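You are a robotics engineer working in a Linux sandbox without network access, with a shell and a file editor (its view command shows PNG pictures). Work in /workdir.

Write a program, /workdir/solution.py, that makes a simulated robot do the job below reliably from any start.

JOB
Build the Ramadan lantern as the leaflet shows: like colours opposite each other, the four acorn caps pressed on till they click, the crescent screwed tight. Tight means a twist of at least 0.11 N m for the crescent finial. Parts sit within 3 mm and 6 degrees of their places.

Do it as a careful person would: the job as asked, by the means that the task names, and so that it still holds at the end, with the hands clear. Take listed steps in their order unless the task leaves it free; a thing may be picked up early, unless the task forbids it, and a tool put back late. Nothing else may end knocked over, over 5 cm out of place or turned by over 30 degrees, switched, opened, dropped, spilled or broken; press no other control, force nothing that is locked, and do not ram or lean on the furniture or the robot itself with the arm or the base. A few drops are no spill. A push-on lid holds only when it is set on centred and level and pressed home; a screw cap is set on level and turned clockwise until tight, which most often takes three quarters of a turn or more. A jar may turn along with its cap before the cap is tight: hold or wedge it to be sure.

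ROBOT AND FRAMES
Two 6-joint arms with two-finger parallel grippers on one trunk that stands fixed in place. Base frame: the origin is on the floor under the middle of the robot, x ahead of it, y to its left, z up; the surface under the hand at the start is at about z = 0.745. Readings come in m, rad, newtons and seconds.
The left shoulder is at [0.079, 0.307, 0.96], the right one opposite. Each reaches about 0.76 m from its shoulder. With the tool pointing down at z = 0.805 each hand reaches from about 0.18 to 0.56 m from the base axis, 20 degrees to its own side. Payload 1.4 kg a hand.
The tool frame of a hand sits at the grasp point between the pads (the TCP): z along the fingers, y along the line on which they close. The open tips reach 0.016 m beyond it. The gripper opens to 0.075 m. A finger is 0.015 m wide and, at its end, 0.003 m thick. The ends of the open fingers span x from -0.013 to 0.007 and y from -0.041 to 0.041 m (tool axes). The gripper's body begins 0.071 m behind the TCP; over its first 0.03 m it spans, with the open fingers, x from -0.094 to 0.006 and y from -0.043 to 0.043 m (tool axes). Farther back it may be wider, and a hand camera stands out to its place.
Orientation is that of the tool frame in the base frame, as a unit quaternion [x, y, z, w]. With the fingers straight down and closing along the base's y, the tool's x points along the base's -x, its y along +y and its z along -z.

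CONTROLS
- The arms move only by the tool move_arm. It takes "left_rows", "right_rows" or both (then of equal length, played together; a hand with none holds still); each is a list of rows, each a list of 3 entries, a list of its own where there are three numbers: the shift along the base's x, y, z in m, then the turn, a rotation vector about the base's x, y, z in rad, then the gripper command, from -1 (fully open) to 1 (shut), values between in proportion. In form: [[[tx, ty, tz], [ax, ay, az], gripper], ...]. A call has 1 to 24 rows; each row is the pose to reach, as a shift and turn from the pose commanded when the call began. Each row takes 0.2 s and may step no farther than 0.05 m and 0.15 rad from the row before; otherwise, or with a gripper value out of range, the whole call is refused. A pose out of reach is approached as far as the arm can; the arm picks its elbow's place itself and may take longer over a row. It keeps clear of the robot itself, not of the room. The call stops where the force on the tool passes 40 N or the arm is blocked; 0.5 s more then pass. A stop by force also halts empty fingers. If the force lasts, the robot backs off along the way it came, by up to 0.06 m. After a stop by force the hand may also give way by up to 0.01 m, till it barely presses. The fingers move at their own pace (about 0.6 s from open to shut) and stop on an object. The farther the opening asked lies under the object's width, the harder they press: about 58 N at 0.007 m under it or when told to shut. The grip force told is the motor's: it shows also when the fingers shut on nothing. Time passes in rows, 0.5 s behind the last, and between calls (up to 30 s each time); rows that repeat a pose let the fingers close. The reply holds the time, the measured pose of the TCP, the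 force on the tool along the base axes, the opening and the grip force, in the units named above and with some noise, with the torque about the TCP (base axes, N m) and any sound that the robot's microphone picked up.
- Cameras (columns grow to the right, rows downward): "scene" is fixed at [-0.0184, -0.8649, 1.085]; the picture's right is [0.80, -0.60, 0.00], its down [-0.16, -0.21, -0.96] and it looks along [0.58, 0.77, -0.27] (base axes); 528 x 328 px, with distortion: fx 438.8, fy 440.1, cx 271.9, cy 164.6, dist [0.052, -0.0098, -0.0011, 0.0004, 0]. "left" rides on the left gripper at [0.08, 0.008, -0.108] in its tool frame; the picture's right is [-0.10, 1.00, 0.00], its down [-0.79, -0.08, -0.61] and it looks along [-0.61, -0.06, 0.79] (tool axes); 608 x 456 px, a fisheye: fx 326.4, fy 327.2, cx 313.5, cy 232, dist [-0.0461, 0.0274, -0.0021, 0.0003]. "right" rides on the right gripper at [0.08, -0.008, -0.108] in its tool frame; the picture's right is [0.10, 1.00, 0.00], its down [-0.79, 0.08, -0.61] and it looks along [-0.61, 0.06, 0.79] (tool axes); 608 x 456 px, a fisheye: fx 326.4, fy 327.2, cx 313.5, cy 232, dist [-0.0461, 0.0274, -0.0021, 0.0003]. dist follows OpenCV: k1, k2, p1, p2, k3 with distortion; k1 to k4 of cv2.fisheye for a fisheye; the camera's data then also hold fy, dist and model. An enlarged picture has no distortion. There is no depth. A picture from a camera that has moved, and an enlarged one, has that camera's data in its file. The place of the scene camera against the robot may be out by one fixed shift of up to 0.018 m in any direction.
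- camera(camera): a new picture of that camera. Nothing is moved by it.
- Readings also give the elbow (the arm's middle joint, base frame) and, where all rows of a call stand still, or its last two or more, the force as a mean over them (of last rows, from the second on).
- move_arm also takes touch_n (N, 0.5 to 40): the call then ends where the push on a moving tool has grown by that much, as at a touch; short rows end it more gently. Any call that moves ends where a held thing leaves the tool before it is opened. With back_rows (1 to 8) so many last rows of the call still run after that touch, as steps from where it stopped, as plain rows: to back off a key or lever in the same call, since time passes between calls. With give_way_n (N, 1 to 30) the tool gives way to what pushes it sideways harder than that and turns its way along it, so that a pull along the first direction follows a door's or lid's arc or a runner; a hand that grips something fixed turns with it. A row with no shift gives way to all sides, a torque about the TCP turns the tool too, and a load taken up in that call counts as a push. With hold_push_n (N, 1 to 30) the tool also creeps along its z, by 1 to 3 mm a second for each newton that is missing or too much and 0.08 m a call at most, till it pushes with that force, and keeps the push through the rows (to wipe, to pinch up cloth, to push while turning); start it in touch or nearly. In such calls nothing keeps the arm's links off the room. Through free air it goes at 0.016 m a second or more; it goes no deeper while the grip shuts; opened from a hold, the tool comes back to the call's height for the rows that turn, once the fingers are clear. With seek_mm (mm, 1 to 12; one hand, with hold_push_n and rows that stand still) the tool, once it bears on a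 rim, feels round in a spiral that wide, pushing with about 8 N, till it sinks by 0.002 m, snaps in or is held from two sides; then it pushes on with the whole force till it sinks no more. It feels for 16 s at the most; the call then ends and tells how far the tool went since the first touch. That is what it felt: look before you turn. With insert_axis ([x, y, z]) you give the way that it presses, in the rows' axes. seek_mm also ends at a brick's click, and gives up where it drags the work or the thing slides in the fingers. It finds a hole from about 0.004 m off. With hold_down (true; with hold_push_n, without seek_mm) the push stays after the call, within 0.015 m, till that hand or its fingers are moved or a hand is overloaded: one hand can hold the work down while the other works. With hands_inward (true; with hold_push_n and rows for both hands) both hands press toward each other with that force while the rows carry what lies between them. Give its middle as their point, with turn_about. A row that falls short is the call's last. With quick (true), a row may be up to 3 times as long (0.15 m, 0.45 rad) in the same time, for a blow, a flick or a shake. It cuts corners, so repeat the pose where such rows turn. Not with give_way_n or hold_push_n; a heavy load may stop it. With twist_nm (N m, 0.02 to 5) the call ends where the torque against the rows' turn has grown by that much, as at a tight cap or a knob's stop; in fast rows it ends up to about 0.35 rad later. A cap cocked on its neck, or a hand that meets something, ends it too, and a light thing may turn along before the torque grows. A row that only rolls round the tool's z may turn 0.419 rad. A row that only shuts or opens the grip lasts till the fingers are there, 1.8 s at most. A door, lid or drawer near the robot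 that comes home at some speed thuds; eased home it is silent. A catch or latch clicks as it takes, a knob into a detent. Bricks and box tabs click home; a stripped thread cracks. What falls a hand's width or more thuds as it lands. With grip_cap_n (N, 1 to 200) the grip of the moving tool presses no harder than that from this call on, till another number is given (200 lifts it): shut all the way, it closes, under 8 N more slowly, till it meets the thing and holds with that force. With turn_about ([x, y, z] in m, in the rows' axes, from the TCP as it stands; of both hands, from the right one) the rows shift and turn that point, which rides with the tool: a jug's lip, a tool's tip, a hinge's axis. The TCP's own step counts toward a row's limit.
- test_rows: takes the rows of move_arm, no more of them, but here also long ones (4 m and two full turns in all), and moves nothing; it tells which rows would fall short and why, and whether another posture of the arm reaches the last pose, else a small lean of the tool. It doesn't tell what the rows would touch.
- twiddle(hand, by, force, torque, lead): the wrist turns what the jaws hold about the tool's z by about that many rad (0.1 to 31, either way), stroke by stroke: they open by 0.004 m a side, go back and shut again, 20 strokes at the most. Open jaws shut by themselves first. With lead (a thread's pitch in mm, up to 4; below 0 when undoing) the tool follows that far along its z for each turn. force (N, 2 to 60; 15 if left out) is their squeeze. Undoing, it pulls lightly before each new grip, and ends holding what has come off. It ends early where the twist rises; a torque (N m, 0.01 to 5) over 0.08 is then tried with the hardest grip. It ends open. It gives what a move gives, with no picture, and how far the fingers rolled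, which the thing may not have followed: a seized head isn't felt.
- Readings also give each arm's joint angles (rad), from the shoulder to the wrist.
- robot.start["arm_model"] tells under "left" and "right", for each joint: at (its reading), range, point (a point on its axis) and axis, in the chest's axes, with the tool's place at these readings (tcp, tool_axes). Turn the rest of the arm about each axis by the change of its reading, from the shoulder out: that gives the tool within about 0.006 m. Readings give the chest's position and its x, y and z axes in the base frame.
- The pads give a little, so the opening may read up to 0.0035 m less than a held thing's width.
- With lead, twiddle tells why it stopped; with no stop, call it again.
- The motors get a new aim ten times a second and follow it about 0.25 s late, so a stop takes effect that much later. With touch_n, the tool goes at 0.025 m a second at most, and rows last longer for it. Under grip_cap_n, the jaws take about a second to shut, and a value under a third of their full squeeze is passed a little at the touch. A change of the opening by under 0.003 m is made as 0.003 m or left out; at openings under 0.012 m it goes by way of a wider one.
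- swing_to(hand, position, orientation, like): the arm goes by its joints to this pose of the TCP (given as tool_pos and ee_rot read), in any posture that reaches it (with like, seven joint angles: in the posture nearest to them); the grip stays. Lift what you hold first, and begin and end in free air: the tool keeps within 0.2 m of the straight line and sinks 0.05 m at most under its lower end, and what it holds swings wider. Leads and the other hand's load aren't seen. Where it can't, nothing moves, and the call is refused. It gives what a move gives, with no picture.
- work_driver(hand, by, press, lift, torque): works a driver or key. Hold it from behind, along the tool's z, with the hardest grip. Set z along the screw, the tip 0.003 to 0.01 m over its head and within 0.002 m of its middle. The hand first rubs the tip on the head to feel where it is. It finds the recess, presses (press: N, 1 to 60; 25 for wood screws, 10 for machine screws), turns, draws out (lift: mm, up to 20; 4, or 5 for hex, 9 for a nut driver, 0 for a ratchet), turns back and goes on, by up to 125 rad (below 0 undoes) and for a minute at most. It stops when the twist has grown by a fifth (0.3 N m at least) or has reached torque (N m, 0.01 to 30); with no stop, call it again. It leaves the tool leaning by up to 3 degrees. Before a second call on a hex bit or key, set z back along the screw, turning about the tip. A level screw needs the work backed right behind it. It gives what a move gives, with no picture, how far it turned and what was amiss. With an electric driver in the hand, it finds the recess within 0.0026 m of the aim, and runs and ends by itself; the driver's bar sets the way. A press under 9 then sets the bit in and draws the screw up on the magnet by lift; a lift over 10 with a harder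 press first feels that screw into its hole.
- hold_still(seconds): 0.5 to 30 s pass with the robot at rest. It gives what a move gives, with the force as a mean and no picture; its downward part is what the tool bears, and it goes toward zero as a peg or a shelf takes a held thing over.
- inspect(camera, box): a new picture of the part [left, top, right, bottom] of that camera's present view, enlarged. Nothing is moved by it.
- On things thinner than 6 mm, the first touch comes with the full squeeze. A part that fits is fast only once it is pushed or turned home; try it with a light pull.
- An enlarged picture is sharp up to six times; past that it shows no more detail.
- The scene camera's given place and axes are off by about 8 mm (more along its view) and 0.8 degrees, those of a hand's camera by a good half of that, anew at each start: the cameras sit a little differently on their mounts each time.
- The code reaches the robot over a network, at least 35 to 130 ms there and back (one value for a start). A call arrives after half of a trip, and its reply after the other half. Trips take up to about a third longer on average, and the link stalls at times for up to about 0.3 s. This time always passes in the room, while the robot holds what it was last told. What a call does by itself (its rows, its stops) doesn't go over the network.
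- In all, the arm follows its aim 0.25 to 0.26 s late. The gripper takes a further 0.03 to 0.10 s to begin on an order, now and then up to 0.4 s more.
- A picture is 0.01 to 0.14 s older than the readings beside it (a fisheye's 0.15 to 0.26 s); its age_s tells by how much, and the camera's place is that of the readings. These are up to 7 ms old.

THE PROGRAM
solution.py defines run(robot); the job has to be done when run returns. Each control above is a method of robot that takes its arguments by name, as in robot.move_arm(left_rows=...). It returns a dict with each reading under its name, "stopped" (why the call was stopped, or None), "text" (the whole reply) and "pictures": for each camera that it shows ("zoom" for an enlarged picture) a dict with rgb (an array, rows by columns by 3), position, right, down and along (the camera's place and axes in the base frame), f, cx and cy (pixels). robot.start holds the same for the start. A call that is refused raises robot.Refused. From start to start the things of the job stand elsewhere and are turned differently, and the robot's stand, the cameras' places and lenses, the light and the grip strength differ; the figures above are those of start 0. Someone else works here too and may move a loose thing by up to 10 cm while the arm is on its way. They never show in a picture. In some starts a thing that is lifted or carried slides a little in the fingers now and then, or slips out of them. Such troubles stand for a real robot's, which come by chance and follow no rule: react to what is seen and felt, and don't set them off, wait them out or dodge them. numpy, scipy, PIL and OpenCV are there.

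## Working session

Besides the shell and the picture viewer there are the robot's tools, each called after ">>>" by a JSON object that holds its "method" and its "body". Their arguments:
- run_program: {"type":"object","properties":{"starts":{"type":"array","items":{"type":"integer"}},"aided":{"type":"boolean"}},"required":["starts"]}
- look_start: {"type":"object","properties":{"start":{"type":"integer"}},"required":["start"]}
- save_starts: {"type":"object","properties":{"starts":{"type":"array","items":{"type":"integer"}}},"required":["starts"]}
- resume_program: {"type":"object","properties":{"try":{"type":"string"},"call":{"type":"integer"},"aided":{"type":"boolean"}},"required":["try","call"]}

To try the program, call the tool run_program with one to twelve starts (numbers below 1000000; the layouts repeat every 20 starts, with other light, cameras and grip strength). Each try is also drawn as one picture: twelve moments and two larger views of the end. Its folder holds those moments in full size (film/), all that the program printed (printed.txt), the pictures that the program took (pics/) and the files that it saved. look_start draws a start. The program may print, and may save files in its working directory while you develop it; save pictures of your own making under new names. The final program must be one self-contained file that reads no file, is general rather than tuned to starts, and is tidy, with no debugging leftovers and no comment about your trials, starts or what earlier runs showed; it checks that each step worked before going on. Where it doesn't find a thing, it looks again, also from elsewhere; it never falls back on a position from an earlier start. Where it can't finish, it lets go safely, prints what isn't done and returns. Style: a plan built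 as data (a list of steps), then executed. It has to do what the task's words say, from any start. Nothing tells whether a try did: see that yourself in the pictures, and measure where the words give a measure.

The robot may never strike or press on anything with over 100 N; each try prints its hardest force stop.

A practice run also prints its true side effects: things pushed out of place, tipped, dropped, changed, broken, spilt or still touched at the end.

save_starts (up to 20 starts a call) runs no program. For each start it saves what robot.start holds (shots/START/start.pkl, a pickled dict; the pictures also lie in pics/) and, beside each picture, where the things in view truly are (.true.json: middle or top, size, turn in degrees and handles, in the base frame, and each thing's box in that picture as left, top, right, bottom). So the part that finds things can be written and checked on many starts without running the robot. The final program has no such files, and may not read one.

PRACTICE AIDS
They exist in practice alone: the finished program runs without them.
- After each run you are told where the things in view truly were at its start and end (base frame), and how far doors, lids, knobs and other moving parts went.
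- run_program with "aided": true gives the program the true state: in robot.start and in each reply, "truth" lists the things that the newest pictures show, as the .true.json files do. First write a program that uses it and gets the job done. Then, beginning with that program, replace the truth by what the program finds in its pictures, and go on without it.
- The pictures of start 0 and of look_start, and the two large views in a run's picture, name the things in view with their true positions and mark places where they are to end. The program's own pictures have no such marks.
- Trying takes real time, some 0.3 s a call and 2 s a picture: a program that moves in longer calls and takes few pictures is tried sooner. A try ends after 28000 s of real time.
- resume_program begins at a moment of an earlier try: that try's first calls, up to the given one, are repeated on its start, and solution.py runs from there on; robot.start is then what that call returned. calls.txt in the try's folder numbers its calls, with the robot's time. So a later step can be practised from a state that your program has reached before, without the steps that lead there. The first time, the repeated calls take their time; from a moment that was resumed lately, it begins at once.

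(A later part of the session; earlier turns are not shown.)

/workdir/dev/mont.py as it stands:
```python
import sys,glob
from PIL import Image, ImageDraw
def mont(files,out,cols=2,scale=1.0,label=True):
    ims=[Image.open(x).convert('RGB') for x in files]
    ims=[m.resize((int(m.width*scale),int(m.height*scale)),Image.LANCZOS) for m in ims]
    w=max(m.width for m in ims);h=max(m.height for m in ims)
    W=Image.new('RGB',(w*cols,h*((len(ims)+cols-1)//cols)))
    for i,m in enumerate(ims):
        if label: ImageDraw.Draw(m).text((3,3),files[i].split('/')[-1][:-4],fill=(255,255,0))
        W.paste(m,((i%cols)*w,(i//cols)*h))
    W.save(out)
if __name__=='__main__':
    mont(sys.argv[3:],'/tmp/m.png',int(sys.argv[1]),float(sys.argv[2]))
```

```bash
cd /workdir && cp dev/final_037.py solution.py; ls runs/039_start80/pics; ls runs/038_start80/pics | grep png | sort -n | awk -F_ '$1>=625 && $1<=720' | tr '\n' ' '
```

```text
642_zoom.json
642_zoom.png
643_right.json
643_right.png
644_scene.json
644_scene.png
646_zoom.json
646_zoom.png
647_right.json
647_right.png
648_scene.json
648_scene.png
650_zoom.json
650_zoom.png
651_right.json
651_right.png
652_scene.json
652_scene.png
625_zoom.png 627_zoom.png 628_zoom.png 631_zoom.png 632_zoom.png 644_zoom.png 646_zoom.png 647_zoom.png 649_zoom.png 651_zoom.png 653_right.png 655_right.png 657_right.png 659_right.png 661_right.png 663_right.png 667_right.png 669_right.png 671_right.png 674_left.png 676_left.png 678_left.png 680_left.png 682_left.png 684_left.png 686_left.png 688_left.png 690_left.png 692_left.png 694_zoom.png 696_zoom.png 699_zoom.png 702_left.png 704_left.png 706_left.png 708_left.png 710_left.png 712_left.png 714_left.png 717_left.png 719_left.png 
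```

```bash
cd /workdir && sed -n 1439,1795p solution.py
```

```text
class Thing:
    kind: Kind
    pose: np.ndarray

    @property
    def middle(self):
        return self.kind.middle(self.pose)


def high_pose(arm, x, out, inward, tilt, lean):
    """A pose high over the table, mirrored for the arm: out is toward its own side, inward the heading away from it."""
    return shift(x, -arm.side * out, SURVEY_HEIGHT) @ tool_frame(arm.side * inward * DEG, tilt * DEG, arm.side * lean * DEG)


def levelled(pose, height):
    return shift(*pose[:2, 3], height) @ turn(Z, yaw_of(pose))


def turned_like(base, model):
    """Of the poses of the base that are a quarter turn apart, the one that is turned most like the model."""
    return max(BASE.alike(base), key=lambda pose: pose[:2, 0] @ model[:2, 0])


def likeliest(picture, shape, guess, roots, others=(), colour=None, drops=()):
    """Fits a shape that is most likely near the guess (the first spread), but may be farther off (a second one).

    It may also have sunk by one of the drops. The fewer edges show, the clearer a less likely fit has to win.
    """
    near, *rivals = [fit_shape(picture, shape, guess, root, others, colour, tries) for root, tries in zip(roots, (1, 3))]
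    rivals += [fit_shape(picture, shape, shift(z=-drop) @ guess, roots[-1], others, colour) for drop in drops]
    rival = max(rivals, key=lambda fit: fit.quality, default=near)
    return rival if rival.quality > near.quality + 0.04 + 7 / (near.count + 10) else near


def fit_resting(picture, kind, guess, others, tries):
    """Fits a thing that rests on the table about there; one that does not rest in its usual way counts for less."""
    upright = guess[2, 2] > 0.99
    root = spread_about(shift(*kind.middle(guess)), guess, (6, 6, 0.7 if upright else 1.5), (0.4, 0.4, 12) if upright else (7, 7, 12))
    fit = fit_shape(picture, kind.shape, guess, root, others, kind.colour, tries)
    fit.quality -= 0.07 * kind.rests_oddly(guess)
    return fit


def about(point, rotation):
    """The move(s) that rotate about a point."""
    return shift(*point) @ rotation @ shift(*-point)


def surroundings(shape, pose, margin):
    """Points that span a placed shape with a margin around it."""
    corners = shape.corners[::1 + len(shape.corners) // 400]
    return (apply(pose, corners)[:, None] + margin * np.vstack([np.eye(3), -np.eye(3)])).reshape(-1, 3)


class Bench:
    """The robot's arms and what they know of the table."""

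    def __init__(self, robot):
        self.arms = [Arm(robot, "right"), Arm(robot, "left")]
        self.table = Table()
        self.lantern = None      # the pose of the base
        self.built = []          # the parts in the lantern, with poses in its frame
        self.loose = []
        self.fixtures = []
        self.active = None       # the arm that is not parked
        self.random = np.random.default_rng(0)
        self.whim = 0.0          # how much chance has a say in the choice of holds, so that tries differ
        self.misses = Counter()  # how often each grip has missed in this step, which makes it dearer

    # what is where

    def assembly(self):
        """The lantern as far as it is built, as a kind of thing."""
        shape = Shape().add(BASE.shape)
        for thing in self.built:
            shape.add(thing.kind.shape, thing.pose)
        return replace(BASE, shape=shape)

    def bodies(self, without=()):
        """The shapes and poses of all things on the table."""
        bodies = [(thing.kind.shape, thing.pose) for thing in self.loose if thing not in without]
        if self.lantern is not None and BASE not in without:
            bodies += [(BASE.shape, self.lantern)]
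            bodies += [(thing.kind.shape, self.lantern @ thing.pose) for thing in self.built if thing not in without]
        return bodies

    def on_lantern(self, point):
        return np.abs(apply(inverse(self.lantern), point)[:2]).max() < 60 * MM

    @property
    def perched(self):
        """The part that has been let go on the lantern and is not known to be in its seat, if there is one."""
        return next((thing for thing in self.loose if self.on_lantern(thing.middle)), None)

    def shift_lantern(self, pose):
        """Notes a new pose of the lantern, which takes along what is perched on it."""
        if self.perched:
            self.perched.pose = pose @ inverse(self.lantern) @ self.perched.pose
        self.lantern = pose

    def other(self, arm):
        return self.arms[arm is self.arms[0]]

    def obstacles(self, arm, without=()):
        robot = [(OPEN_HAND, high_pose(self.other(arm), *PARKING))]
        robot += [(ARM_STAND, shift(*each.model.stand[:3, 3])) for each in self.arms]
        fixtures = [each for each in self.fixtures if not any(each is other for other in without)]
        return Obstacles(self.table, self.bodies(without) + fixtures + robot)

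    def nearest_arm(self, point):
        return min(self.arms, key=lambda arm: np.linalg.norm(point[:2] - arm.model.stand[:2, 3]))

    @contextmanager
    def avoiding(self, *bodies):
        """Keeps the hands clear of some more bodies for a while."""
        self.fixtures += bodies
        try:
            yield
        finally:
            del self.fixtures[-len(bodies):]

    # getting about

    def move(self, arm, pose):
        """Takes the tool to a pose through free air."""
        goal = arm.model.joints(pose)
        way = find_way(arm, arm.shape, goal, self.obstacles(arm)) if joint_room(goal) > 0 else None
        if way is None:
            raise NoWay(f"there is no free way for the {arm.name} hand")
        arm.travel(way)
        if not arm.command_known:
            arm.take_command()

    def go(self, arm, pose, gap=None):
        """The same, once the other arm has got out of the way."""
        if self.active not in (None, arm):
            self.park(self.active)
        self.active = arm
        if gap is not None:
            arm.gap = gap
        self.move(arm, pose)

    def go_to_best(self, go, arm, postures, merits):
        """Goes to the best of the postures to which there is a way, and returns its number."""
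        for index in np.argsort(-merits)[:6]:
            with suppress(NoWay):
                go(arm, arm.model.tool(postures[index]))
                return index
        raise NoWay(f"there is no place for the {arm.name} hand to look from")

    def park(self, arm):
        self.go(arm, high_pose(arm, *PARKING))
        self.active = None

    def viewpoints(self, arm, target, distances, tilts, count, margin=25 * MM):
        """Postures, picked at random, from which the arm can look at the target."""
        draw = lambda low, high: self.random.uniform(low, high, 3000)
        poses = arm.viewpoint(target, draw(*distances), arm.bearing(target) + draw(-110, 110) * DEG,
                              draw(*tilts) * DEG, draw(-30, 30) * DEG, draw(10, 22) * DEG)
        obstacles, hand = self.obstacles(arm), arm.shape
        postures = arm.model.joints(poses[arm.model.room(poses) > 0.1])
        free = (joints for joints in postures if abs(joints[4]) < 1.0 and obstacles.room(arm, hand, joints) > margin)
        return np.array(list(itertools.islice(free, count))).reshape(-1, 6)

    # looking round

    def glance(self, arm, pose):
        """A list with a wide picture from that pose; an empty one if there is no way to it."""
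        with suppress(NoWay):
            self.go(arm, pose, NARROW_GAP)
            return [arm.look()]
        return []

    def overview(self, arm, scatter=0.0):
        """Wide pictures of the arm's half of the table."""
        pictures = []
        for view in SURVEY_VIEWS:
            pose = high_pose(arm, *view + scatter * self.random.uniform(-1, 1, 5) * (0.025, 0.025, 25, 8, 8))
            if arm.model.room(pose) > 0.02 and self.obstacles(arm).clearance(OPEN_HAND, pose) > 15 * MM:
                pictures += self.glance(arm, pose)
        return pictures

    def tray_views(self, arm):
        """Wide pictures of the trays on the arm's side, from places far apart."""
        pictures = []
        for pose, _ in self.table.trays:
            if arm is self.nearest_arm(pose[:3, 3]):
                with self.avoiding((KEEP_OUT, pose)):
                    tools = arm.model.tool(self.viewpoints(arm, pose[:3, 3], (0.27, 0.33), (-20, 30), 60))
                    eyes = (tools @ arm.model.mount)[:, :3, 3]
                    gaps = np.linalg.norm(eyes - eyes[:1], axis=1)
                    for _ in range(min(4, len(tools))):
                        best = gaps.argmax()
                        gaps = np.minimum(gaps if pictures else np.inf, np.linalg.norm(eyes - eyes[best], axis=1))
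                        pictures += self.glance(arm, tools[best])
        return pictures

    def map_table(self, pictures):
        """Finds the table, its trays and the leaflet. Returns the survey of what else is there."""
        survey = Survey(pictures)
        if survey.table is None:
            raise Trouble("the table is not in view")
        self.table = replace(survey.table, leaflets=[pose for _, pose in survey.find(LEAFLET, 1)])
        self.fixtures = self.table.rims + [(LEAFLET.shape, pose) for pose in self.table.leaflets]
        return Survey(pictures, self.table)

    def spot_lantern(self, survey):
        """A list with the lantern's rough pose; an empty one if it is not in view."""
        return [levelled(pose, TABLE_Z) for _, pose in survey.find(self.assembly(), 1)]

    def take_stock(self, survey):
        """Finds the parts that are not in the lantern yet."""
        survey.explain(self.assembly().shape, self.lantern)
        self.loose = [self.perched] if self.perched else []
        known = self.built + self.loose
        for kind in LARGEST_FIRST:
            for _, pose in survey.find(kind, kind.count - sum(thing.kind is kind for thing in known)):
                survey.explain(kind.shape, pose)
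                self.loose.append(Thing(kind, pose))

    def look_round(self):
        """Finds all things anew, from other places than before; with a part in one hand, only the lantern."""
        arms = sorted((arm for arm in self.arms if not arm.held), key=lambda arm: arm is not self.active)
        survey = Survey([picture for arm in arms for picture in self.overview(arm, 1.0) + self.tray_views(arm)], self.table)
        self.locate_lantern(arms[-1], [self.lantern] + self.spot_lantern(survey))
        if len(arms) == 2:
            self.take_stock(survey)

    def sight_turn(self, arm):
        """Looks closely how the base is turned, which the wide pictures tell only roughly."""
        arm.gap, place = FULL_GAP, self.lantern[:3, 3]
        postures = self.viewpoints(arm, place + [0, 0, 0.03], (0.26, 0.34), (-25, 55), 12)
        self.go_to_best(self.go, arm, postures, -np.abs(postures - arm.joints).max(1))
        picture = arm.look(surroundings(BASE.shape, self.lantern, 25 * MM))
        guesses = self.lantern @ turn(Z, np.arange(0, 90, 15) * DEG)
        fit = max((fit_shape(picture, BASE.shape, guess, spread(25, 15, 3, 6)) for guess in guesses), key=lambda fit: fit.quality)
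        if fit.quality > SURE_FIT:
            self.lantern = shift(*place) @ turn(Z, yaw_of(fit.pose))

    def calibrate(self, arm):
        """Looks at the base from many sides, until the arm's errors are known."""
        arm.gap = FULL_GAP
        calibration = Calibration(arm, self.lantern)
        postures = self.viewpoints(arm, self.lantern[:3, 3] + [0, 0, 0.03], (0.22, 0.34), (-25, 55), 120)
        agreeing = 0
        for _ in range(min(18, len(postures))):
            doubts = calibration.doubts(postures)
            best = self.go_to_best(self.go, arm, postures, np.linalg.slogdet(doubts)[1] - np.abs(postures - arm.joints).max(1))
            postures = np.delete(postures, best, 0)
            picture = arm.look(surroundings(BASE.shape, self.lantern, 15 * MM))
            fit = fit_shape(picture, BASE.shape, self.lantern, np.linalg.cholesky(doubts[best] + 4 * VIEW_NOISE))
            if fit.quality > 0.55:
                agreeing = calibration.add(picture, fit)
            if agreeing >= 10:
                break
        if agreeing < 8:
            raise Trouble(f"the {arm.name} arm's views of the base do not agree")

    def square_up(self):
        """Moves the frame of the map, which the first sight of the base has set, to lie square to the shoulders."""
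        right, left = (arm.model.stand[:2, 3] for arm in self.arms)
        move = shift(SHOULDER_X) @ turn(Z, np.arctan2(*(left - right))) @ shift(*-(left + right) / 2)
        self.lantern = move @ self.lantern
        for arm in self.arms:
            errors = arm.model.errors.copy()
            errors[4] = difference(move @ arm.model.stand, arm.shoulder)
            arm.model = arm.model.with_errors(errors)

    def get_bearings(self):
        for arm in self.arms:
            arm.take_command()
        self.park(self.arms[1])
        pictures = {arm: self.overview(arm) for arm in self.arms}
        spots = self.spot_lantern(self.map_table(sum(pictures.values(), [])))
        if not spots:
            raise Trouble("the base is not in view")
        self.lantern = spots[0]
        with self.avoiding((KEEP_OUT, self.lantern)):
            self.sight_turn(self.arms[1])
        for arm in self.arms[::-1]:
            pictures[arm] += self.tray_views(arm)
            with self.avoiding((KEEP_OUT, self.lantern)):
                self.calibrate(arm)
        self.square_up()
        for arm in self.arms:
            for picture in pictures[arm]:
                picture.place(arm.model)
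        self.take_stock(self.map_table(sum(pictures.values(), [])))
        self.fixtures += [(STANDS[thing.kind], thing.pose) for thing in self.loose if thing.kind in STANDS and thing.pose[2, 2] > 0.9]

    # looking closely

    def examine(self, arm, kind, pose, others, anew=False):
        """Goes where the thing shows well, nearby or (anew) far from here, and fits it there; the pose need only be rough."""
        middle, size = kind.middle(pose), np.ptp(kind.shape.corners, axis=0).max()
        if self.active not in (None, arm):
            self.park(self.active)
        postures = self.viewpoints(arm, middle, (0.18 + 0.4 * size, 0.21 + 0.6 * size), (-15, 35), 12)
        shown = np.array([len(Picture(arm.lens, arm.model, joints, 0.0, arm.gap).edges(kind.shape, pose, others)[0])
                          for joints in postures])
        merits = shown / (shown.max(initial=0) + 1) + (0.3 if anew else -0.1) * np.abs(postures - arm.joints).max(1)
        self.go_to_best(self.go, arm, postures, merits)
        picture = arm.look(surroundings(kind.shape, pose, 14 * MM))
        if kind.name != BASE.name and self.on_lantern(middle):
            roots = spread_about(shift(*middle), pose, (2, 2, 2), (2, 2, 4)), spread_about(shift(*middle), pose, (4, 4, 5), (8, 8, 15))
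            guesses = pose @ turn(Z, np.arange(0, anew * kind.period + 0.01, 30 * DEG))
            return max((likeliest(picture, kind.shape, guess, roots, others, kind.colour) for guess in guesses), key=Fit.merit)
        guesses = kind.ways_to_rest([*middle[:2], self.table.floor(middle)], yaw_of(pose))
        return max((fit_resting(picture, kind, guess, others, 1 + 6 // len(guesses)) for guess in guesses), key=Fit.merit)

    def locate(self, thing):
        """Looks at a loose thing closely, and once more if the first look leaves a doubt. If it is not there, it is struck off."""
        there = self.nearest_arm(thing.middle), thing.kind, thing.pose, self.bodies(without=[thing])
        fit = self.examine(*there)
        if fit.quality < SURE_FIT:
            fit = max(fit, self.examine(*there, anew=True), key=Fit.merit)
        if fit.quality < GOOD_FIT:
            self.loose.remove(thing)
            raise Lost(f"the {thing.kind.name} is not where it was")
        thing.pose = fit.pose
        return fit

    def locate_lantern(self, arm, guesses):
        """Looks closely for the lantern at one rough pose after the other."""
        assembly = self.assembly()
        with self.avoiding(*[(assembly.shape, guess) for guess in guesses]):
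            for anew, guess in itertools.product((False, True), guesses):
                fit = self.examine(arm, assembly, turned_like(guess, self.lantern), self.bodies(without=[BASE]), anew)
                if fit.quality > GOOD_FIT:
                    return self.shift_lantern(turned_like(levelled(fit.pose, TABLE_Z), self.lantern))
        raise Lost("the lantern is not where it was")

    def sight_lantern(self, arm, focus=None, in_front=()):
        """The lantern's pose as the arm's camera sees it now; focus is the world points to enlarge."""
        shape = self.assembly().shape
        picture = arm.look(surroundings(shape, self.lantern, 3 * MM) if focus is None else focus)
        others = self.bodies(without=[BASE]) + list(in_front)
        others += [(each.held.kind.shape, each.tool @ each.held.pose) for each in self.arms if each.held]
        fit = likeliest(picture, shape, self.lantern, (spread(1.2, 0.4, 0.15, 0.6), spread(5, 0.7, 0.2, 3)), others)
        if fit.quality < GOOD_FIT:
            raise Lost("the lantern is not where it was")
        self.lantern = levelled(fit.pose, TABLE_Z)
        return fit.pose, picture


# ---------------------------------------------------------------------------- handling parts

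PICK_HEIGHT = 44 * MM
HOVER = 4 * MM
AWKWARD = 1.5            # the cost of a hold beyond which a rough one may be better
SLIDES = (8 * MM, 16 * MM, 24 * MM)
LIGHT_PUSH = -1.2 * UP
FEELERS = ((0, 0), (2, 0), (-2, 0), (0, 1.7), (0, -1.7), (4, 0), (-4, 0))
SIDESTEPS = shift(*np.array([[0, 4, -4, 0, 0], [0, 0, 0, 12, -12]]) * MM)
WIGGLE = np.array([turn(Z, k * np.pi / 4) @ shift(min(4, k, 16 - k) * MM) @ turn(Z, -k * np.pi / 4) for k in range(1, 17)])
```

```bash
cd /workdir && sed -n 2055,2160p solution.py; sed -n 1140,1290p solution.py
```

```text
    def fetch(self, kind, poses, moves):
        """Gets a part of that kind into a hand so that it can be brought to one of the poses."""
        things = [thing for thing in ([self.perched] if self.perched else self.loose) if thing.kind is kind]
        if not things:
            raise Lost(f"no {kind.name} is in view")
        gives = self.holds(kind.grips, poses, moves, things)
        if not gives:
            raise Trouble(f"the place of the {kind.name} is out of reach")
        thing = min(things, key=lambda thing: min(best_pair(self.takes(thing, gives), gives)[0], 10 + self.random.random()))
        for moved in range(4):
            fit = self.locate(thing)
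            takes = self.takes(thing, awkward=np.inf if moved else AWKWARD)
            if not takes:
                raise Trouble(f"the {kind.name} cannot be got at")
            cost, take, _ = best_pair(takes, gives)
            if kind.flat and not take:
                raise Trouble(f"no hand reaches both the {kind.name} and its place")
            direct = cost < 4 or kind.flat or takes[0].grip.rough
            detour_cost, detour, put = NO_PAIR if direct else self.plan_detour(thing, takes, gives)
            if cost < detour_cost + 0.5:
                return self.pick(thing, fit, take)
            take = detour or min(takes, key=lambda hold: hold.cost + hold.grip.cost)
            self.pick(thing, fit, take)
            thing = self.put_down(take.arm, kind.alike(put.pose)) if put else self.set_aside(take.arm)
        raise Trouble(f"the {kind.name} cannot be turned the right way")


# ---------------------------------------------------------------------------- building

ATTEMPTS = 10
BEST_PLACE = np.array([0.34, 0.02])
BASE_FRICTION = 8.0
BASE_TRAILS = np.array([[0.06], [0.035], [0.1]])   # the likely one, a short one and a long one
PRESS_FORCES = (10, 16, 22, 28, 33, 37)
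TIGHT = 0.25
PITCH = 0.8 * MM
FIRST_TURN = 8 * DEG
MOST_STROKES = 40
STROKE_STEP = 0.035


@dataclass
class Step:
    """One step of the plan. A part's seat is in the lantern's frame; the heights are in millimetres over the seat."""
    text: str
    action: object
    kind: Kind = None
    seat: np.ndarray = None
    entries: tuple = ()      # where the part has to find its way into or onto something
    clear: float = 0.0       # where it is clear of the lantern


def drawn(pose, pulls):
    """The base's moves as its first rod is shifted so, and how far askew it is pulled.

    It swings in behind the rod, sooner or later: there is a row of moves for each of the trails.
    """
    rod = apply(pose, np.array([ROD_OFFSET, ROD_OFFSET, 0]) * MM)
    askew = wrapped(yaw_of(pose) + np.pi / 4 - np.arctan2(pulls[:, 1], pulls[:, 0]))
    left = 2 * np.arctan(np.tan(askew / 2) * np.exp(-np.linalg.norm(pulls, axis=1) / BASE_TRAILS))
    return shift(*pulls.T) @ about(rod, turn(Z, left - askew)), np.abs(askew)


def unhandiness(poses):
    """How badly the base stands for the arms. With a corner toward the robot, a far pane's grooves are out of reach."""
    return np.hypot(np.linalg.norm(poses[..., :2, 3] - BEST_PLACE, axis=-1), 0.035 * (1 - np.cos(4 * yaw_of(poses))))


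class Builder(Handler):
    """Carries out the steps of the plan."""

    @property
    def holder(self):
        return next((arm for arm in self.arms if arm.held), None)

    def carry_out(self, step):
        """Does a step; where something goes wrong, it takes stock and tries again."""
        lost, self.misses = False, Counter()
        for attempt in range(ATTEMPTS):
            self.whim = 0.5 * attempt
            try:
                if attempt:
                    lost |= self.free_hands()
                    if step.kind and self.taken(step.seat):
                        return
                    if lost and self.lantern is not None:
                        self.look_for(step)
                    lost = False
                    if self.holder and (attempt >= 3 or self.holder.grip.rough):
                        self.set_aside(self.holder)
                return step.action(self, step)
            except Trouble as trouble:
                print(f"While trying to {step.text}: {trouble}")
                lost |= isinstance(trouble, Lost)
        raise Trouble(f"{ATTEMPTS} tries have failed")

    def look_for(self, step):
        """Looks round. A part that is nowhere on the table will be looked for at its seat."""
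        self.look_round()
        if step.kind and not self.holder and not self.perched:
            if sum(thing.kind is step.kind for thing in self.loose + self.built) < step.kind.count:
                self.loose.append(Thing(step.kind, self.lantern @ step.seat))

    def stand_back(self):
        """Puts down what the hands still hold, and parks them."""
        self.free_hands()


# ---------------------------------------------------------------------------- the parts

@dataclass(eq=False)
class Grip:
    """The tool's pose in a part's frame, with the part's width there and how far out on the pads it lies."""
    pose: np.ndarray
    width: float
    pad: float
    cost: float = 0.0
    rough: bool = False      # the part may swivel in it, so it only serves to move the part to a better place

    @property
    def opening(self):
        return min(FULL_GAP, max(self.width + 13 * MM, 18 * MM))

    def closed_on(self, width):
        """Whether fingers that have shut to this width have the part between them."""
        least = self.width / 3 if self.rough else self.width - 3.5 * MM
        return max(least, EMPTY) < width < self.width + (8 if self.rough else 2.5) * MM

    @cached_property
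    def fingers(self):
        return fingers_shape(self.opening)


def grips(contact, width, pad, tilts, best=0, across=0, cost=0.0):
    """Grips on one point of a part, from several tilts; the fingers close along its y, turned by across."""
    return [Grip(shift(*np.array(contact) * MM) @ tool_frame(across * DEG, tilt * DEG) @ shift(z=-pad * MM),
                 width * MM, pad * MM, cost + abs(tilt - best) / 100) for tilt in tilts]


def oblique_grips(shape, orientation, contact, angles):
    """Rough grips on a small part that lies so, closing at these angles to its axis.

    Half of them are set back a little, for a part that lies against something.
    """
    found = []
    headings = {(half + sign * angle) % 360 for half in (0, 180) for sign in (1, -1) for angle in angles}
    for heading, setback in itertools.product(sorted(headings), (0, 3)):
        frame = shift(*np.array(contact) * MM) @ inverse(orientation) @ turn(Z, heading * DEG) @ shift(setback * MM)
        points = apply(inverse(frame), shape.skin)
        across = points[np.abs(points[:, X]) < 7 * MM, Y]
        for tilt in (-20, 0, 20, 40):
            pad = (11 + abs(tilt) / 16) * MM
            pose = frame @ shift(y=(across.min() + across.max()) / 2) @ tool_frame(0, tilt * DEG) @ shift(z=-pad)
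            found.append(Grip(pose, np.ptp(across), pad, 0.6 + setback / 10, rough=True))
    return found


@dataclass(eq=False)
class Kind:
    """A kind of thing. It looks the same after a turn by period about its z (0: after any turn)."""
    name: str
    colour: int
    shape: Shape
    period: float
    count: int
    spacing: float
    rests: list
    grips: list = field(default_factory=list)
    weight: float = 0.0
    reversible: bool = False
    usual_rests: int = 1     # so many of the rests, from the first on, are common
    rough_grips: list = field(default_factory=list)

    @cached_property
    def centre(self):
        return (self.shape.corners.min(0) + self.shape.corners.max(0)) / 2

    @cached_property
    def flat(self):
        return np.ptp(self.shape.corners, axis=0).min() < 4 * MM

    def middle(self, pose):
        return apply(pose, self.centre)

    def ways_to_rest(self, place, yaw=0.0):
        """The poses in which the thing can rest at a place, a twelfth of a turn apart."""
        spans = [max(self.period, 0.01) if rest[2, 2] > 0.99 else 2 * np.pi for rest in self.rests]
        return np.concatenate([shift(*place) @ turn(Z, yaw + wrapped(np.arange(0, span - 0.005, 30 * DEG), span)) @ rest
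                               for rest, span in zip(self.rests, spans)])

    def rests_oddly(self, pose):
        return all(abs(pose[2, 2] - rest[2, 2]) > 0.5 for rest in self.rests[:self.usual_rests])

    def alike(self, pose):
        """The poses in which the thing fills the same room. Among those of a round one are the level ones."""
        if not self.period:
            pose = pose @ turn(Z, np.arctan2(pose[2, 1], pose[2, 0]))
        poses = pose @ turn(Z, np.arange(0, 2 * np.pi - 0.01, self.period or 15 * DEG))
        if self.reversible:
            poses = np.concatenate([poses, poses @ shift(*2 * self.centre) @ turn(X, np.pi)])
        return poses


def resting(shape, orientation):
    """The pose in which a shape, turned so, lies on the plane z = 0 around the origin."""
    corners = apply(orientation, shape.corners)
    low, high = corners.min(0), corners.max(0)
    return shift(-(low[0] + high[0]) / 2, -(low[1] + high[1]) / 2, -low[2]) @ orientation


def part(name, colour, shape, period, count, spacing, orientations, all_grips, weight, **traits):
    rests = [resting(shape, each) for each in orientations]
    return Kind(name, colour, shape, period * DEG, count, spacing * MM, rests, all_grips, weight, **traits)


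UPRIGHT, LYING, PROPPED = np.eye(4), turn(X, 90 * DEG), turn(X, 100 * DEG)
LEAFLET = Kind("leaflet", PALE, leaflet_shape(), 80 * DEG, 1, 0.2, [turn(Z, -40 * DEG)])   # it faces the robot
BASE = Kind("base", BRASS, base_shape(), np.pi / 2, 1, 0.1, [UPRIGHT],
            [grip for across in range(0, 360, 45) for grip in grips((ROD_OFFSET, ROD_OFFSET, 75), 4.8, 2, (0, 15, 30), across=across)])
HOLDER = part("candle holder", BRASS, holder_shape(), 0, 1, 30, [UPRIGHT],
              grips((0, 0, 14.5), 40, 11.5, range(-30, 46, 5)), 0.7)
CANDLE = part("candle", PALE, candle_shape(), 0, 1, 25, [UPRIGHT, LYING],
              grips((0, 0, 37), 30, 8, range(-30, 71, 10)) + grips((0, 0, 25), 30, 8, (-105, -90, -75, 90, 105), cost=1), 0.35)
PILLAR = part("pillar", BRASS, pillar_shape(), 90, 4, 16, [UPRIGHT, LYING],
              grips((0, 0, 82), 15.6, 4, range(-20, 51, 10)) + grips((0, 0, 82), 15.6, 12, (65, 75, 85))
              + [grip for z in (47.5, 82) for grip in grips((0, 0, z), 15.6, 12, (-105, -90, -75, 90, 105), cost=1)], 1.4, reversible=True)
PANE_GRIPS = grips((0, 0, 76), 3, 5, range(10, 41, 5))   # less tilt would put a finger on a rod
RED_PANE = part("red pane", RED, pane_shape(), 180, 2, 40, [UPRIGHT, LYING], PANE_GRIPS, 0.3, reversible=True)
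GREEN_PANE = part("green pane", GREEN, RED_PANE.shape, 180, 2, 40, [UPRIGHT, LYING], PANE_GRIPS, 0.3, reversible=True)
TOP = part("top plate", BRASS, top_shape(), 90, 1, 80, [UPRIGHT],
           grips((0, 0, 11.5), 55.8, 10.5, range(-20, 41, 10)), 0.8)
PRESSING_GRIPS = grips((0, 0, 9), 14.9, 12, range(-10, 31, 10))
SIDE_GRIPS = grips((0, 0, 9), 14.9, 12, range(60, 131, 5), best=70)
CAP = part("acorn cap", BRASS, cap_shape(), 0, 4, 13, [LYING, UPRIGHT],
           PRESSING_GRIPS + SIDE_GRIPS + grips((0, 0, 9), 14.9, 12, range(-130, -49, 10), best=-55, cost=0.5)
           + grips((0, 0, 9), 14.9, 14.5, (-110, -90, -70, 70, 90, 110), cost=1), 0.1,
           rough_grips=oblique_grips(cap_shape(), LYING, (0, 0, 9), (0, 15, 45, 60, 75, 90)))   # held corner to corner, it would pop out
DOME = part("dome", BRASS, dome_shape(), 90, 1, 40, [UPRIGHT],
            grips((0, 0, 10), 58, 10, range(-20, 41, 10)), 0.8)
TURNING_GRIPS = [grips((0, 0, 22.5 + tilt / 15), 5, 14, [tilt])[0] for tilt in range(0, 71, 10)]
CRESCENT = part("crescent", BRASS, crescent_shape(), 180, 1, 25, [PROPPED, UPRIGHT],
                TURNING_GRIPS + grips((0, 0, 6), 16.9, 12, range(80, 141, 5), best=90, across=90)
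                + grips((0, 0, 6), 16.9, 12, range(-130, -59, 5), best=-65, across=90, cost=0.3), 0.2, usual_rests=2,
                rough_grips=oblique_grips(crescent_shape(), PROPPED, (0, 0, 6), (45, 60, 75, 90)))
STANDS = {PILLAR: PEG, RED_PANE: RACK, GREEN_PANE: RACK}
LARGEST_FIRST = (TOP, DOME, RED_PANE, GREEN_PANE, PILLAR, HOLDER, CANDLE, CRESCENT, CAP)


# ---------------------------------------------------------------------------- keeping clear

FAR = 30 * MM
NO_PAIR = (np.inf, None, None)
WRIST_RADIUS = 48 * MM
BODY_EDGE = np.array([0.16, 0.91])   # the robot lets no hand come both nearer and lower than this
RAIL = np.array(list(itertools.product((-94, -60, -25, 6), (-43, 0, 43), (-88, -63)))) * MM
FOREARM = Shape().slab(rectangle(-110, 50, -50, 50), -50, 330)
ARM_STAND = Shape().slab(ring(70, 12), -70, 50).slab(rectangle(-60, 85, -300, 300), -220, -65)
```

```bash
cd /workdir && export OMP_NUM_THREADS=1 OPENBLAS_NUM_THREADS=1 && A=runs/038_start80/pics; B=runs/039_start80/pics; python3 dev/mont.py 4 0.55 $A/627_zoom.png $A/628_zoom.png $A/631_zoom.png $A/632_zoom.png $B/642_zoom.png $B/646_zoom.png $B/650_zoom.png $A/644_zoom.png $A/646_zoom.png $A/647_zoom.png $A/649_zoom.png $A/651_zoom.png
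```

```text
(no output)
```

View /tmp/m.png

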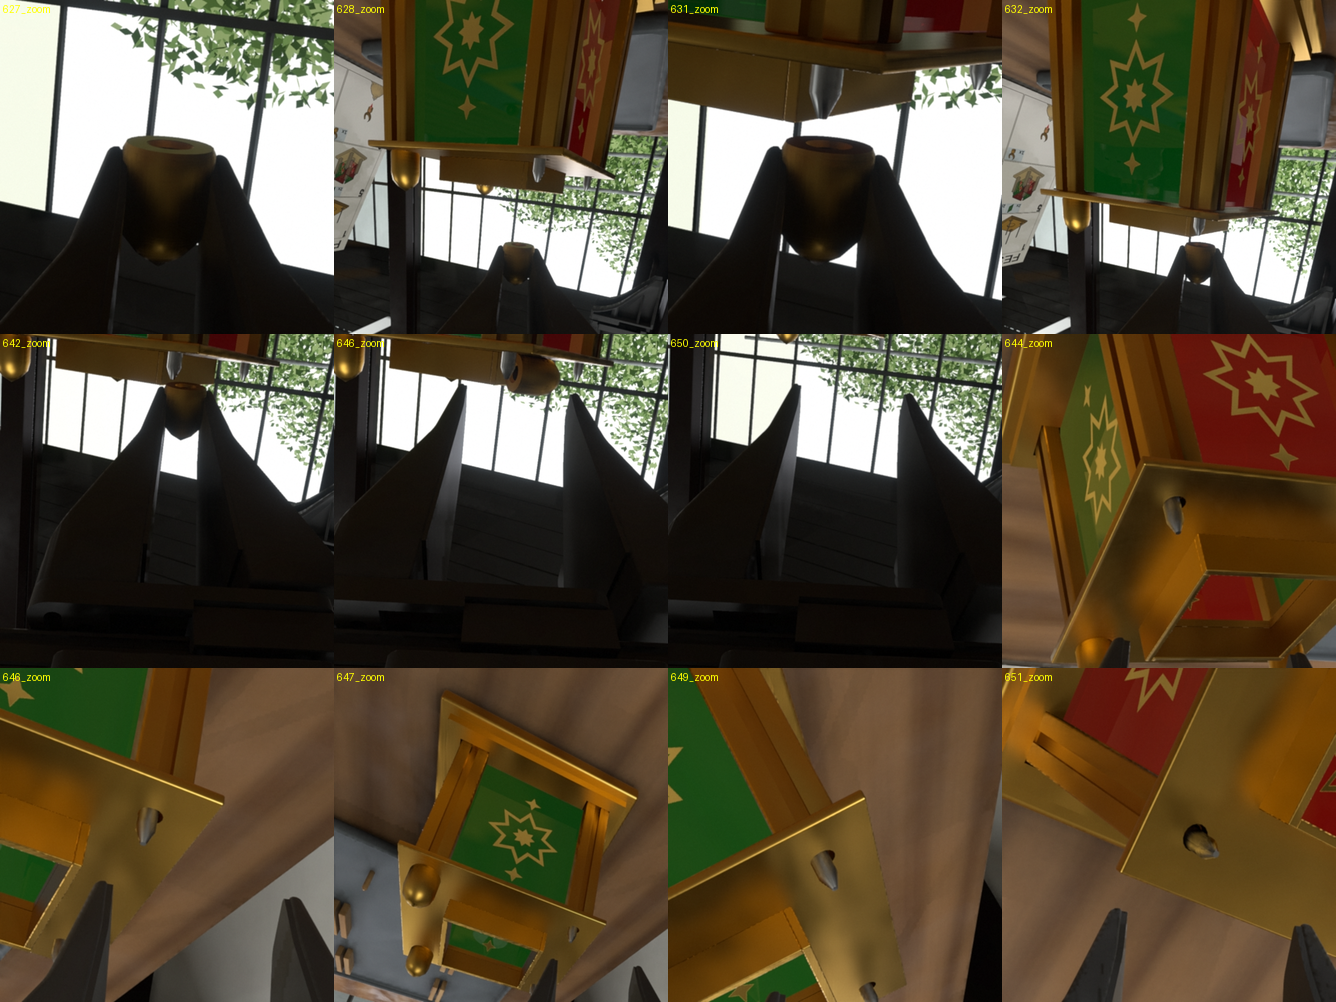

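```bash
cd /workdir && export OMP_NUM_THREADS=1 OPENBLAS_NUM_THREADS=1; cat dev/recal.py; sed -n 169,210p solution.py; sed -n 519,727p solution.py
```

```text
"""Replays the first survey and the calibrations of a final run from its saved pictures."""
import sys,json,glob,os,pickle; sys.path.insert(0,'/workdir/dev')
from core import *
from PIL import Image
from types import SimpleNamespace as NS
def shot_of(f):
    s=json.load(open(f[:-4]+'.json')); s['rgb']=np.array(Image.open(f).convert('RGB')); return s
def files(run): return sorted(glob.glob(f'/workdir/runs/{run}/pics/*.png'),key=lambda f:int(os.path.basename(f).split('_')[0]))
def models():
    st=pickle.load(open('/workdir/shots/0/start.pkl','rb'))
    return {n:Arm(NS(start=st),n).model for n in ('right','left')}
def pic(f,model,gap,wood=USUAL_WOOD):
    s=shot_of(f); j=solve_joints(inverse(model.shoulder)@camera_pose(s)@inverse(model.nominal_mount))
    return Picture(s,model,j,0.0,gap,wood)
def rounds(run):
    """[(survey files, zoom files)] up to the first zoom groups"""
    out=[];cur=None
    for f in files(run)[3:]:
        z='zoom' in f
        if cur is None or (not z and cur[1]): cur=([],[]); out.append(cur)
        cur[z].append(f)
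    return out
def survey(fs,M):
    P=[]
    for f in fs:
        p=pic(f,M['left' if 'left' in f else 'right'],NARROW_GAP); p.measure_wood(); P.append(p)
    S=Survey(P); S=Survey(P,S.table)
    return [levelled(p,TABLE_Z) for _,p in S.find(BASE,1)][0]
if __name__=='__main__':
    M=models(); run=sys.argv[1]; R=rounds(run)
    for wide,zooms in R[:int(sys.argv[2])]:
        L=survey(wide[:-4],M); print(run,len(wide),len(zooms),'guess',np.round(L[:2,3]*1e3),round(yaw_of(L)/DEG%90))
        arm=NS(model=M['left']); C=Calibration(arm,L)
        for f in zooms:
            p=pic(f,arm.model,FULL_GAP)
            root=np.linalg.cholesky(C.doubts(p.joints[None])[0]+4*VIEW_NOISE)
            fit=fit_shape(p,BASE.shape,L,root); d=difference(fit.pose,L)
            n=C.add(p,fit) if fit.quality>.55 else '-'
            print('  ',os.path.basename(f),'q %.2f'%fit.quality,np.round(d[:3]*1e3),np.round(d[3:]/DEG,1),'sur %.1f'%fit.surprise,n, np.round(np.linalg.norm(root,axis=1)/np.repeat([MM,DEG],3),1))
class ArmModel:
    """Where the tool and its camera truly are, given the motors' readings.

    The rows of `errors` are the joints' zero offsets, gain errors, play and sag under torque, the
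    misplacement of the arm's stand and that of the camera on the hand.
    """
    USUAL = 1e-3 * np.array([[0, 0, 0, 0, 0, 0], [0, -5.7, -5.3, -3.6, 3.8, -0.3], [3.0, 2.4, 3.3, 1.0, 4.9, 2.8],
                             [0, 1.0, 0.7, 4.0, -2.2, 0], [0, 0, 0, 0, 0, 0], [0, 0, 0, 0, 0, 0]])
    SPREAD = 1e-3 * np.array([[35, 35, 35, 35, 35, 35], [1.5, 2.5, 3, 2, 2, 0.7], [0.5, 2, 2, 1, 0.8, 0.7],
                              [0.5, 0.8, 0.8, 2.4, 1.8, 1.7], [25, 25, 2.5, 8, 6, 40], [3.6, 3.6, 4.2, 5.5, 5.5, 5.5]])
    PLAY_TORQUE = 0.17

    def __init__(self, shoulder, nominal_mount, errors=USUAL):
        self.shoulder, self.nominal_mount, self.errors = shoulder, nominal_mount, errors
        self.stand = nudged(shoulder, errors[4])
        self.mount = nudged(nominal_mount, errors[5])

    def with_errors(self, errors):
        return ArmModel(self.shoulder, self.nominal_mount, errors)

    def joint_errors(self, joints, strain=0.0):
        offset, gain, play, sag = self.errors[:4]
        torque = gravity_torques(joints) + JOINT_STIFFNESS * strain
        return offset + gain * (joints - JOINT_MIDDLE) - play * np.tanh(torque / self.PLAY_TORQUE) - sag * torque

    def tool(self, joints, strain=0.0):
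        """The true tool pose; strain is the commanded joint angles less the measured ones."""
        return self.stand @ joint_frames(joints + self.joint_errors(joints, strain))[-1]

    def frames(self, joints):
        """Roughly where the frames behind the joints and that of the tool are."""
        return self.stand @ np.array(joint_frames(joints + self.errors[0]))

    def joints(self, tool):
        """The readings at which the tool truly has the given pose(s)."""
        true = solve_joints(inverse(self.stand) @ tool)
        return true - self.joint_errors(true - self.errors[0])

    def room(self, tool):
        """Roughly how much room the joints have at the given pose(s) of the tool."""
        return joint_room(solve_joints(inverse(self.stand) @ tool) - self.errors[0])

def camera_pose(shot):
    pose = shift(*shot["position"])
    pose[:3, :3] = Rotation.from_matrix(np.array([shot["right"], shot["down"], shot["along"]]).T).as_matrix()
    return pose


class Picture:
    """One picture of a hand camera, with the state of its arm."""

    def __init__(self, shot, model, joints, strain, gap, wood=USUAL_WOOD):
        self.shot, self.joints, self.strain, self.wood = shot, joints, strain, wood
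        self.rgb = np.asarray(shot["rgb"])
        self.gripper = gripper_shape(gap, camera=False)
        self.place(model)

    def place(self, model):
        self.tool = model.tool(self.joints, self.strain)
        self.camera = self.tool @ model.mount

    @cached_property
    def features(self):
        """Log brightness, redness and yellowness, which the strength of the light leaves alone."""
        logs = np.log(cv2.GaussianBlur(self.rgb.astype(np.float32), (0, 0), 0.8) + 12)
        return np.dstack([logs.mean(2), 1.5 * (logs[..., 0] - logs[..., 1]), 1.5 * (logs[..., 1] - logs[..., 2])])

    def measure_wood(self):
        woodlike = (np.abs(self.features - USUAL_WOOD) < (0.8, 0.22, 0.27)).all(2)
        if woodlike.sum() > 10000:
            self.wood = np.median(self.features[woodlike], axis=0)
        return self.wood

    @cached_property
    def materials(self):
        """Labels each pixel by its colour, which is judged against that of the table's wood."""
        light, red, yellow = np.moveaxis(self.features - self.wood, 2, 0)
        hue, warmth = red - yellow, red + yellow
        tests = {RED: hue > 0.24, GREEN: (hue < -0.25) & (red < -0.45), BRASS: (hue < -0.25) & (yellow > -0.1),
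                 UNSEEN: (light < -0.75) | (warmth > 0.35), PALE: (red < -0.17) & (light + 0.8 * warmth > -0.22),
                 GREY: warmth < -0.45}
        return np.select(list(tests.values()), list(tests), WOOD).astype(np.uint8)

    def project(self, points):
        """Pixels of world points; far outside the picture for points that are not in front of the lens."""
        local = apply(inverse(self.camera), points)
        across, depth = local[..., :2], local[..., 2]
        if self.shot.get("model") == "fisheye":
            radius = np.linalg.norm(across, axis=-1) + 1e-12
            angle = np.arctan2(radius, depth).clip(max=1.5)
            scale = angle * np.polyval([*self.shot["dist"][3::-1], 1], angle ** 2) / radius
        else:
            scale = 1 / np.maximum(depth, 1e-4)
        focal = self.shot["f"], self.shot.get("fy", self.shot["f"])
        return across * scale[..., None] * focal + (self.shot["cx"], self.shot["cy"])

    def contains(self, pixels, margin=3):
        return ((pixels > margin) & (pixels < np.array(self.rgb.shape[1::-1]) - 1 - margin)).all(-1)

    def edges(self, shape, pose, others=()):
        """The shape's visible edge points: in the world, in pixels, their outward normals there, and outline flags."""
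        eye = self.camera[:3, 3]
        rows = shape.edges(apply(inverse(pose), eye))
        points = apply(pose, rows[:, :3])
        pixels = self.project(points)
        seen = self.contains(pixels)
        for other, place in [(self.gripper, self.tool), *others]:
            local = inverse(place)
            seen[seen] = ~other.hides(apply(local, points[seen]), apply(local, eye))
        rows, points, pixels = rows[seen], points[seen], pixels[seen]
        along, outward = [self.project(points + 1e-4 * rows[:, i:i + 3] @ pose[:3, :3].T) - pixels for i in (3, 6)]
        normals = unit(along[:, ::-1] * [1, -1])
        normals *= np.where((normals * outward).sum(1) < 0, -1, 1)[:, None]
        return points, pixels, normals, rows[:, 9] > 0

    def slopes(self, points, normals, pivot):
        """How far each edge point moves along its normal (pixels) as the thing is nudged about the pivot."""
        pixels = self.project(points)
        by_shift = np.stack([((self.project(points + 1e-5 * axis) - pixels) * normals).sum(1) for axis in np.eye(3)], 1) / 1e-5
        return np.c_[by_shift, np.cross(points - pivot, by_shift)]

    def contrasts(self, pixels, normals, reach):
        """The steps of the features along each normal, from -reach to reach pixels."""
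        line = pixels[:, None] + np.arange(-reach - 1, reach + 2)[:, None] * normals[:, None]
        total = 0
        for aside in range(-2, 3):
            grid = (line + aside * normals[:, None, ::-1] * [1, -1]).astype(np.float32)
            total = total + cv2.remap(self.features, grid, None, cv2.INTER_LINEAR, borderMode=cv2.BORDER_REPLICATE)
        return (total[:, 2:] - total[:, :-2]) / 10

    def plausible(self, pixels, normals, reach, outline, colour):
        """How well the colours on either side suit an edge of the thing, from -reach to reach pixels."""
        line = (pixels[:, None] + np.arange(-reach - 4, reach + 5)[:, None] * normals[:, None]).astype(np.float32)
        share = ndimage.uniform_filter1d(cv2.remap((self.materials == colour).astype(np.float32), line, None, cv2.INTER_LINEAR), 5)
        inside, outside = share[:, :-8], share[:, 8:]
        return np.where(outline[:, None], (0.35 + 0.65 * inside) * (1 - 0.35 * outside), 0.35 + 0.325 * (inside + outside))

    def tinted(self, shape, pose, others, colour):
        """The share of the shape's visible edges that have the colour beside them."""
        columns, rows = self.edges(shape, pose, others)[1].astype(int).T
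        return ndimage.maximum_filter(self.materials == colour, 7)[rows, columns].sum() / max(1, len(rows))


@dataclass
class Fit:
    """A shape's pose as fitted to a picture; quality is about the share of its edges that were found."""
    pose: np.ndarray
    quality: float = 0.0
    covariance: np.ndarray = field(default_factory=lambda: np.eye(6))
    count: int = 0
    surprise: float = 0.0

    def merit(self):
        return self.quality - 0.002 * self.surprise ** 2


def spread(across, up, tip, yaw):
    """The square root of a pose's covariance, from millimetres and degrees."""
    return np.diag([across * MM, across * MM, up * MM, tip * DEG, tip * DEG, yaw * DEG])


def spread_about(frame, pose, millimetres, degrees):
    """The same for a pose that may be off by shifts along, and turns about, the axes of another frame."""
    axes, lever = frame[:3, :3], pose[:3, 3] - frame[:3, 3]
    root = np.block([[axes, np.cross(axes.T, lever).T], [np.zeros((3, 3)), axes]])
    return root * np.r_[np.array(millimetres) * MM, np.array(degrees) * DEG]


def edge_peaks(contrasts):
    """Places and weights of the candidate edges along each search line."""
    strength = np.linalg.norm(contrasts, axis=2)
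    before, middle, after = strength[:, :-2], strength[:, 1:-1], strength[:, 2:]
    peak = np.where((middle > before) & (middle >= after), middle, 0)
    reach = peak.shape[1] // 2
    places = np.arange(-reach, reach + 1) + (peak > 0) * 0.5 * (before - after) / np.minimum(before - 2 * middle + after, -1e-9)
    return places, peak ** 2 / (peak ** 2 + 0.03 ** 2) * peak / (peak.max(1, keepdims=True) + 1e-9)


def edge_shares(slopes):
    """How much each edge point counts: the more, the fewer others tell the same about the pose."""
    slopes = slopes * np.repeat([MM, DEG], 3)
    leverage = (slopes @ np.linalg.inv(slopes.T @ slopes + np.eye(6)) * slopes).sum(1)
    shares = (leverage / leverage.sum() + 1 / len(slopes)).clip(max=0.08)
    return shares / shares.sum()


def search_edges(weights, shares, slopes, offset, scale, random):
    """The change of pose, in units of its spread, that lays most of the edges on edges of the picture."""
    reach = weights.shape[1] // 2
    guesses = np.vstack([np.zeros(6), random.normal(size=(3000, 6)) * scale])
    blur = max(1.5, scale * np.sqrt((slopes ** 2).sum(1).mean()) / 4)
    keep = np.searchsorted(np.cumsum(shares), (np.arange(300) + 0.5) / 300)
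    weights, slopes = weights[keep], slopes[keep]
    while True:
        table = ndimage.gaussian_filter1d(ndimage.maximum_filter1d(weights, int(blur) | 1, axis=1), blur / 2, axis=1)
        table -= table.mean(1, keepdims=True)
        table[:, [0, -1]] = 0
        columns = (np.rint(guesses @ slopes.T) + reach).clip(0, 2 * reach).astype(int)
        scores = table[np.arange(len(table)), columns].mean(1) - 0.002 * ((guesses + offset) ** 2).sum(1)
        best = guesses[np.argsort(-scores)[:60]]
        if blur <= 1.5:
            return best[0]
        blur = max(1.5, 0.7 * blur)
        root = np.linalg.cholesky(np.linalg.inv(1.5 * slopes.T @ slopes / len(slopes) / blur ** 2 + np.eye(6) / (0.4 * scale) ** 2))
        guesses = np.vstack([best, np.repeat(best, 25, 0) + random.normal(size=(1500, 6)) @ root.T])


def fit_once(picture, shape, pose, guess, root, others, colour, scales, random):
    """Searches from one starting pose, over so many spreads in each round."""
    for scale in scales:
        points, pixels, normals, outline = picture.edges(shape, pose, others)
        if len(points) < 12:
            return Fit(guess, covariance=root @ root.T)
        raw = picture.slopes(points, normals, pose[:3, 3])
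        slopes, shares = raw @ root, edge_shares(raw)
        offset = np.linalg.solve(root, difference(pose, guess))
        reach = int(np.clip(3 * scale * np.sqrt((slopes ** 2).sum(1).mean()), 6, 90))
        places, weights = edge_peaks(picture.contrasts(pixels, normals, reach + 1))
        change = np.zeros(6)
        if scale:
            suited = 1 if colour is None else picture.plausible(pixels, normals, reach, outline, colour)
            change = search_edges(weights * suited, shares, slopes, offset, scale, random)
        for width in (3, 2.5, 2, 2, 1.5, 1.5) if scale else (2, 1.5, 1.5, 1.2, 1.2):
            misses = places - (slopes @ change)[:, None]
            votes = weights * np.exp(-0.5 * (misses / width) ** 2)
            support = votes.sum(1)
            trust = support / (support + 0.15) * shares * min(0.25 * len(points), 12 * len(points) ** 0.25)
            miss = (votes * misses).sum(1) / (support + 1e-9)
            normal = (slopes.T * trust) @ slopes + np.eye(6)
            change = change + np.linalg.solve(normal, slopes.T @ (trust * miss) - change - offset)
        pose = nudged(pose, root @ change)
    return Fit(pose, support @ shares, root @ np.linalg.inv(normal) @ root.T, len(points), np.linalg.norm(change + offset))


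def fit_shape(picture, shape, guess, root, others=(), colour=None, tries=3):
    """Fits the shape's edges to the picture; root is the square root of the guess's covariance."""
    random = np.random.default_rng(0)
    starts = [guess] + [nudged(guess, root @ random.normal(size=6) * 0.7) for _ in range(tries - 1)]
    best = max((fit_once(picture, shape, start, guess, root, others, colour, (1, 0.25, 0, 0), random) for start in starts),
               key=Fit.merit)
    again = [fit_once(picture, shape, best.pose, guess, root, others, None, (scale, 0, 0), random) for scale in (0.5, 0.2)]
    best = max([best] + again, key=Fit.merit)
    if colour not in (None, PALE):   # white takes on the tint of what is near
        best.quality *= min(1, picture.tinted(shape, best.pose, others, colour) / 0.2)
    return best


# ---------------------------------------------------------------------------- arms

FRICTION_BAND = np.array([6, 17, -12, 10, 11, 9]) * 1e-3
USUAL_LAG = np.array([0, 0.3, 3, -2, 0, 0]) * 1e-3
```

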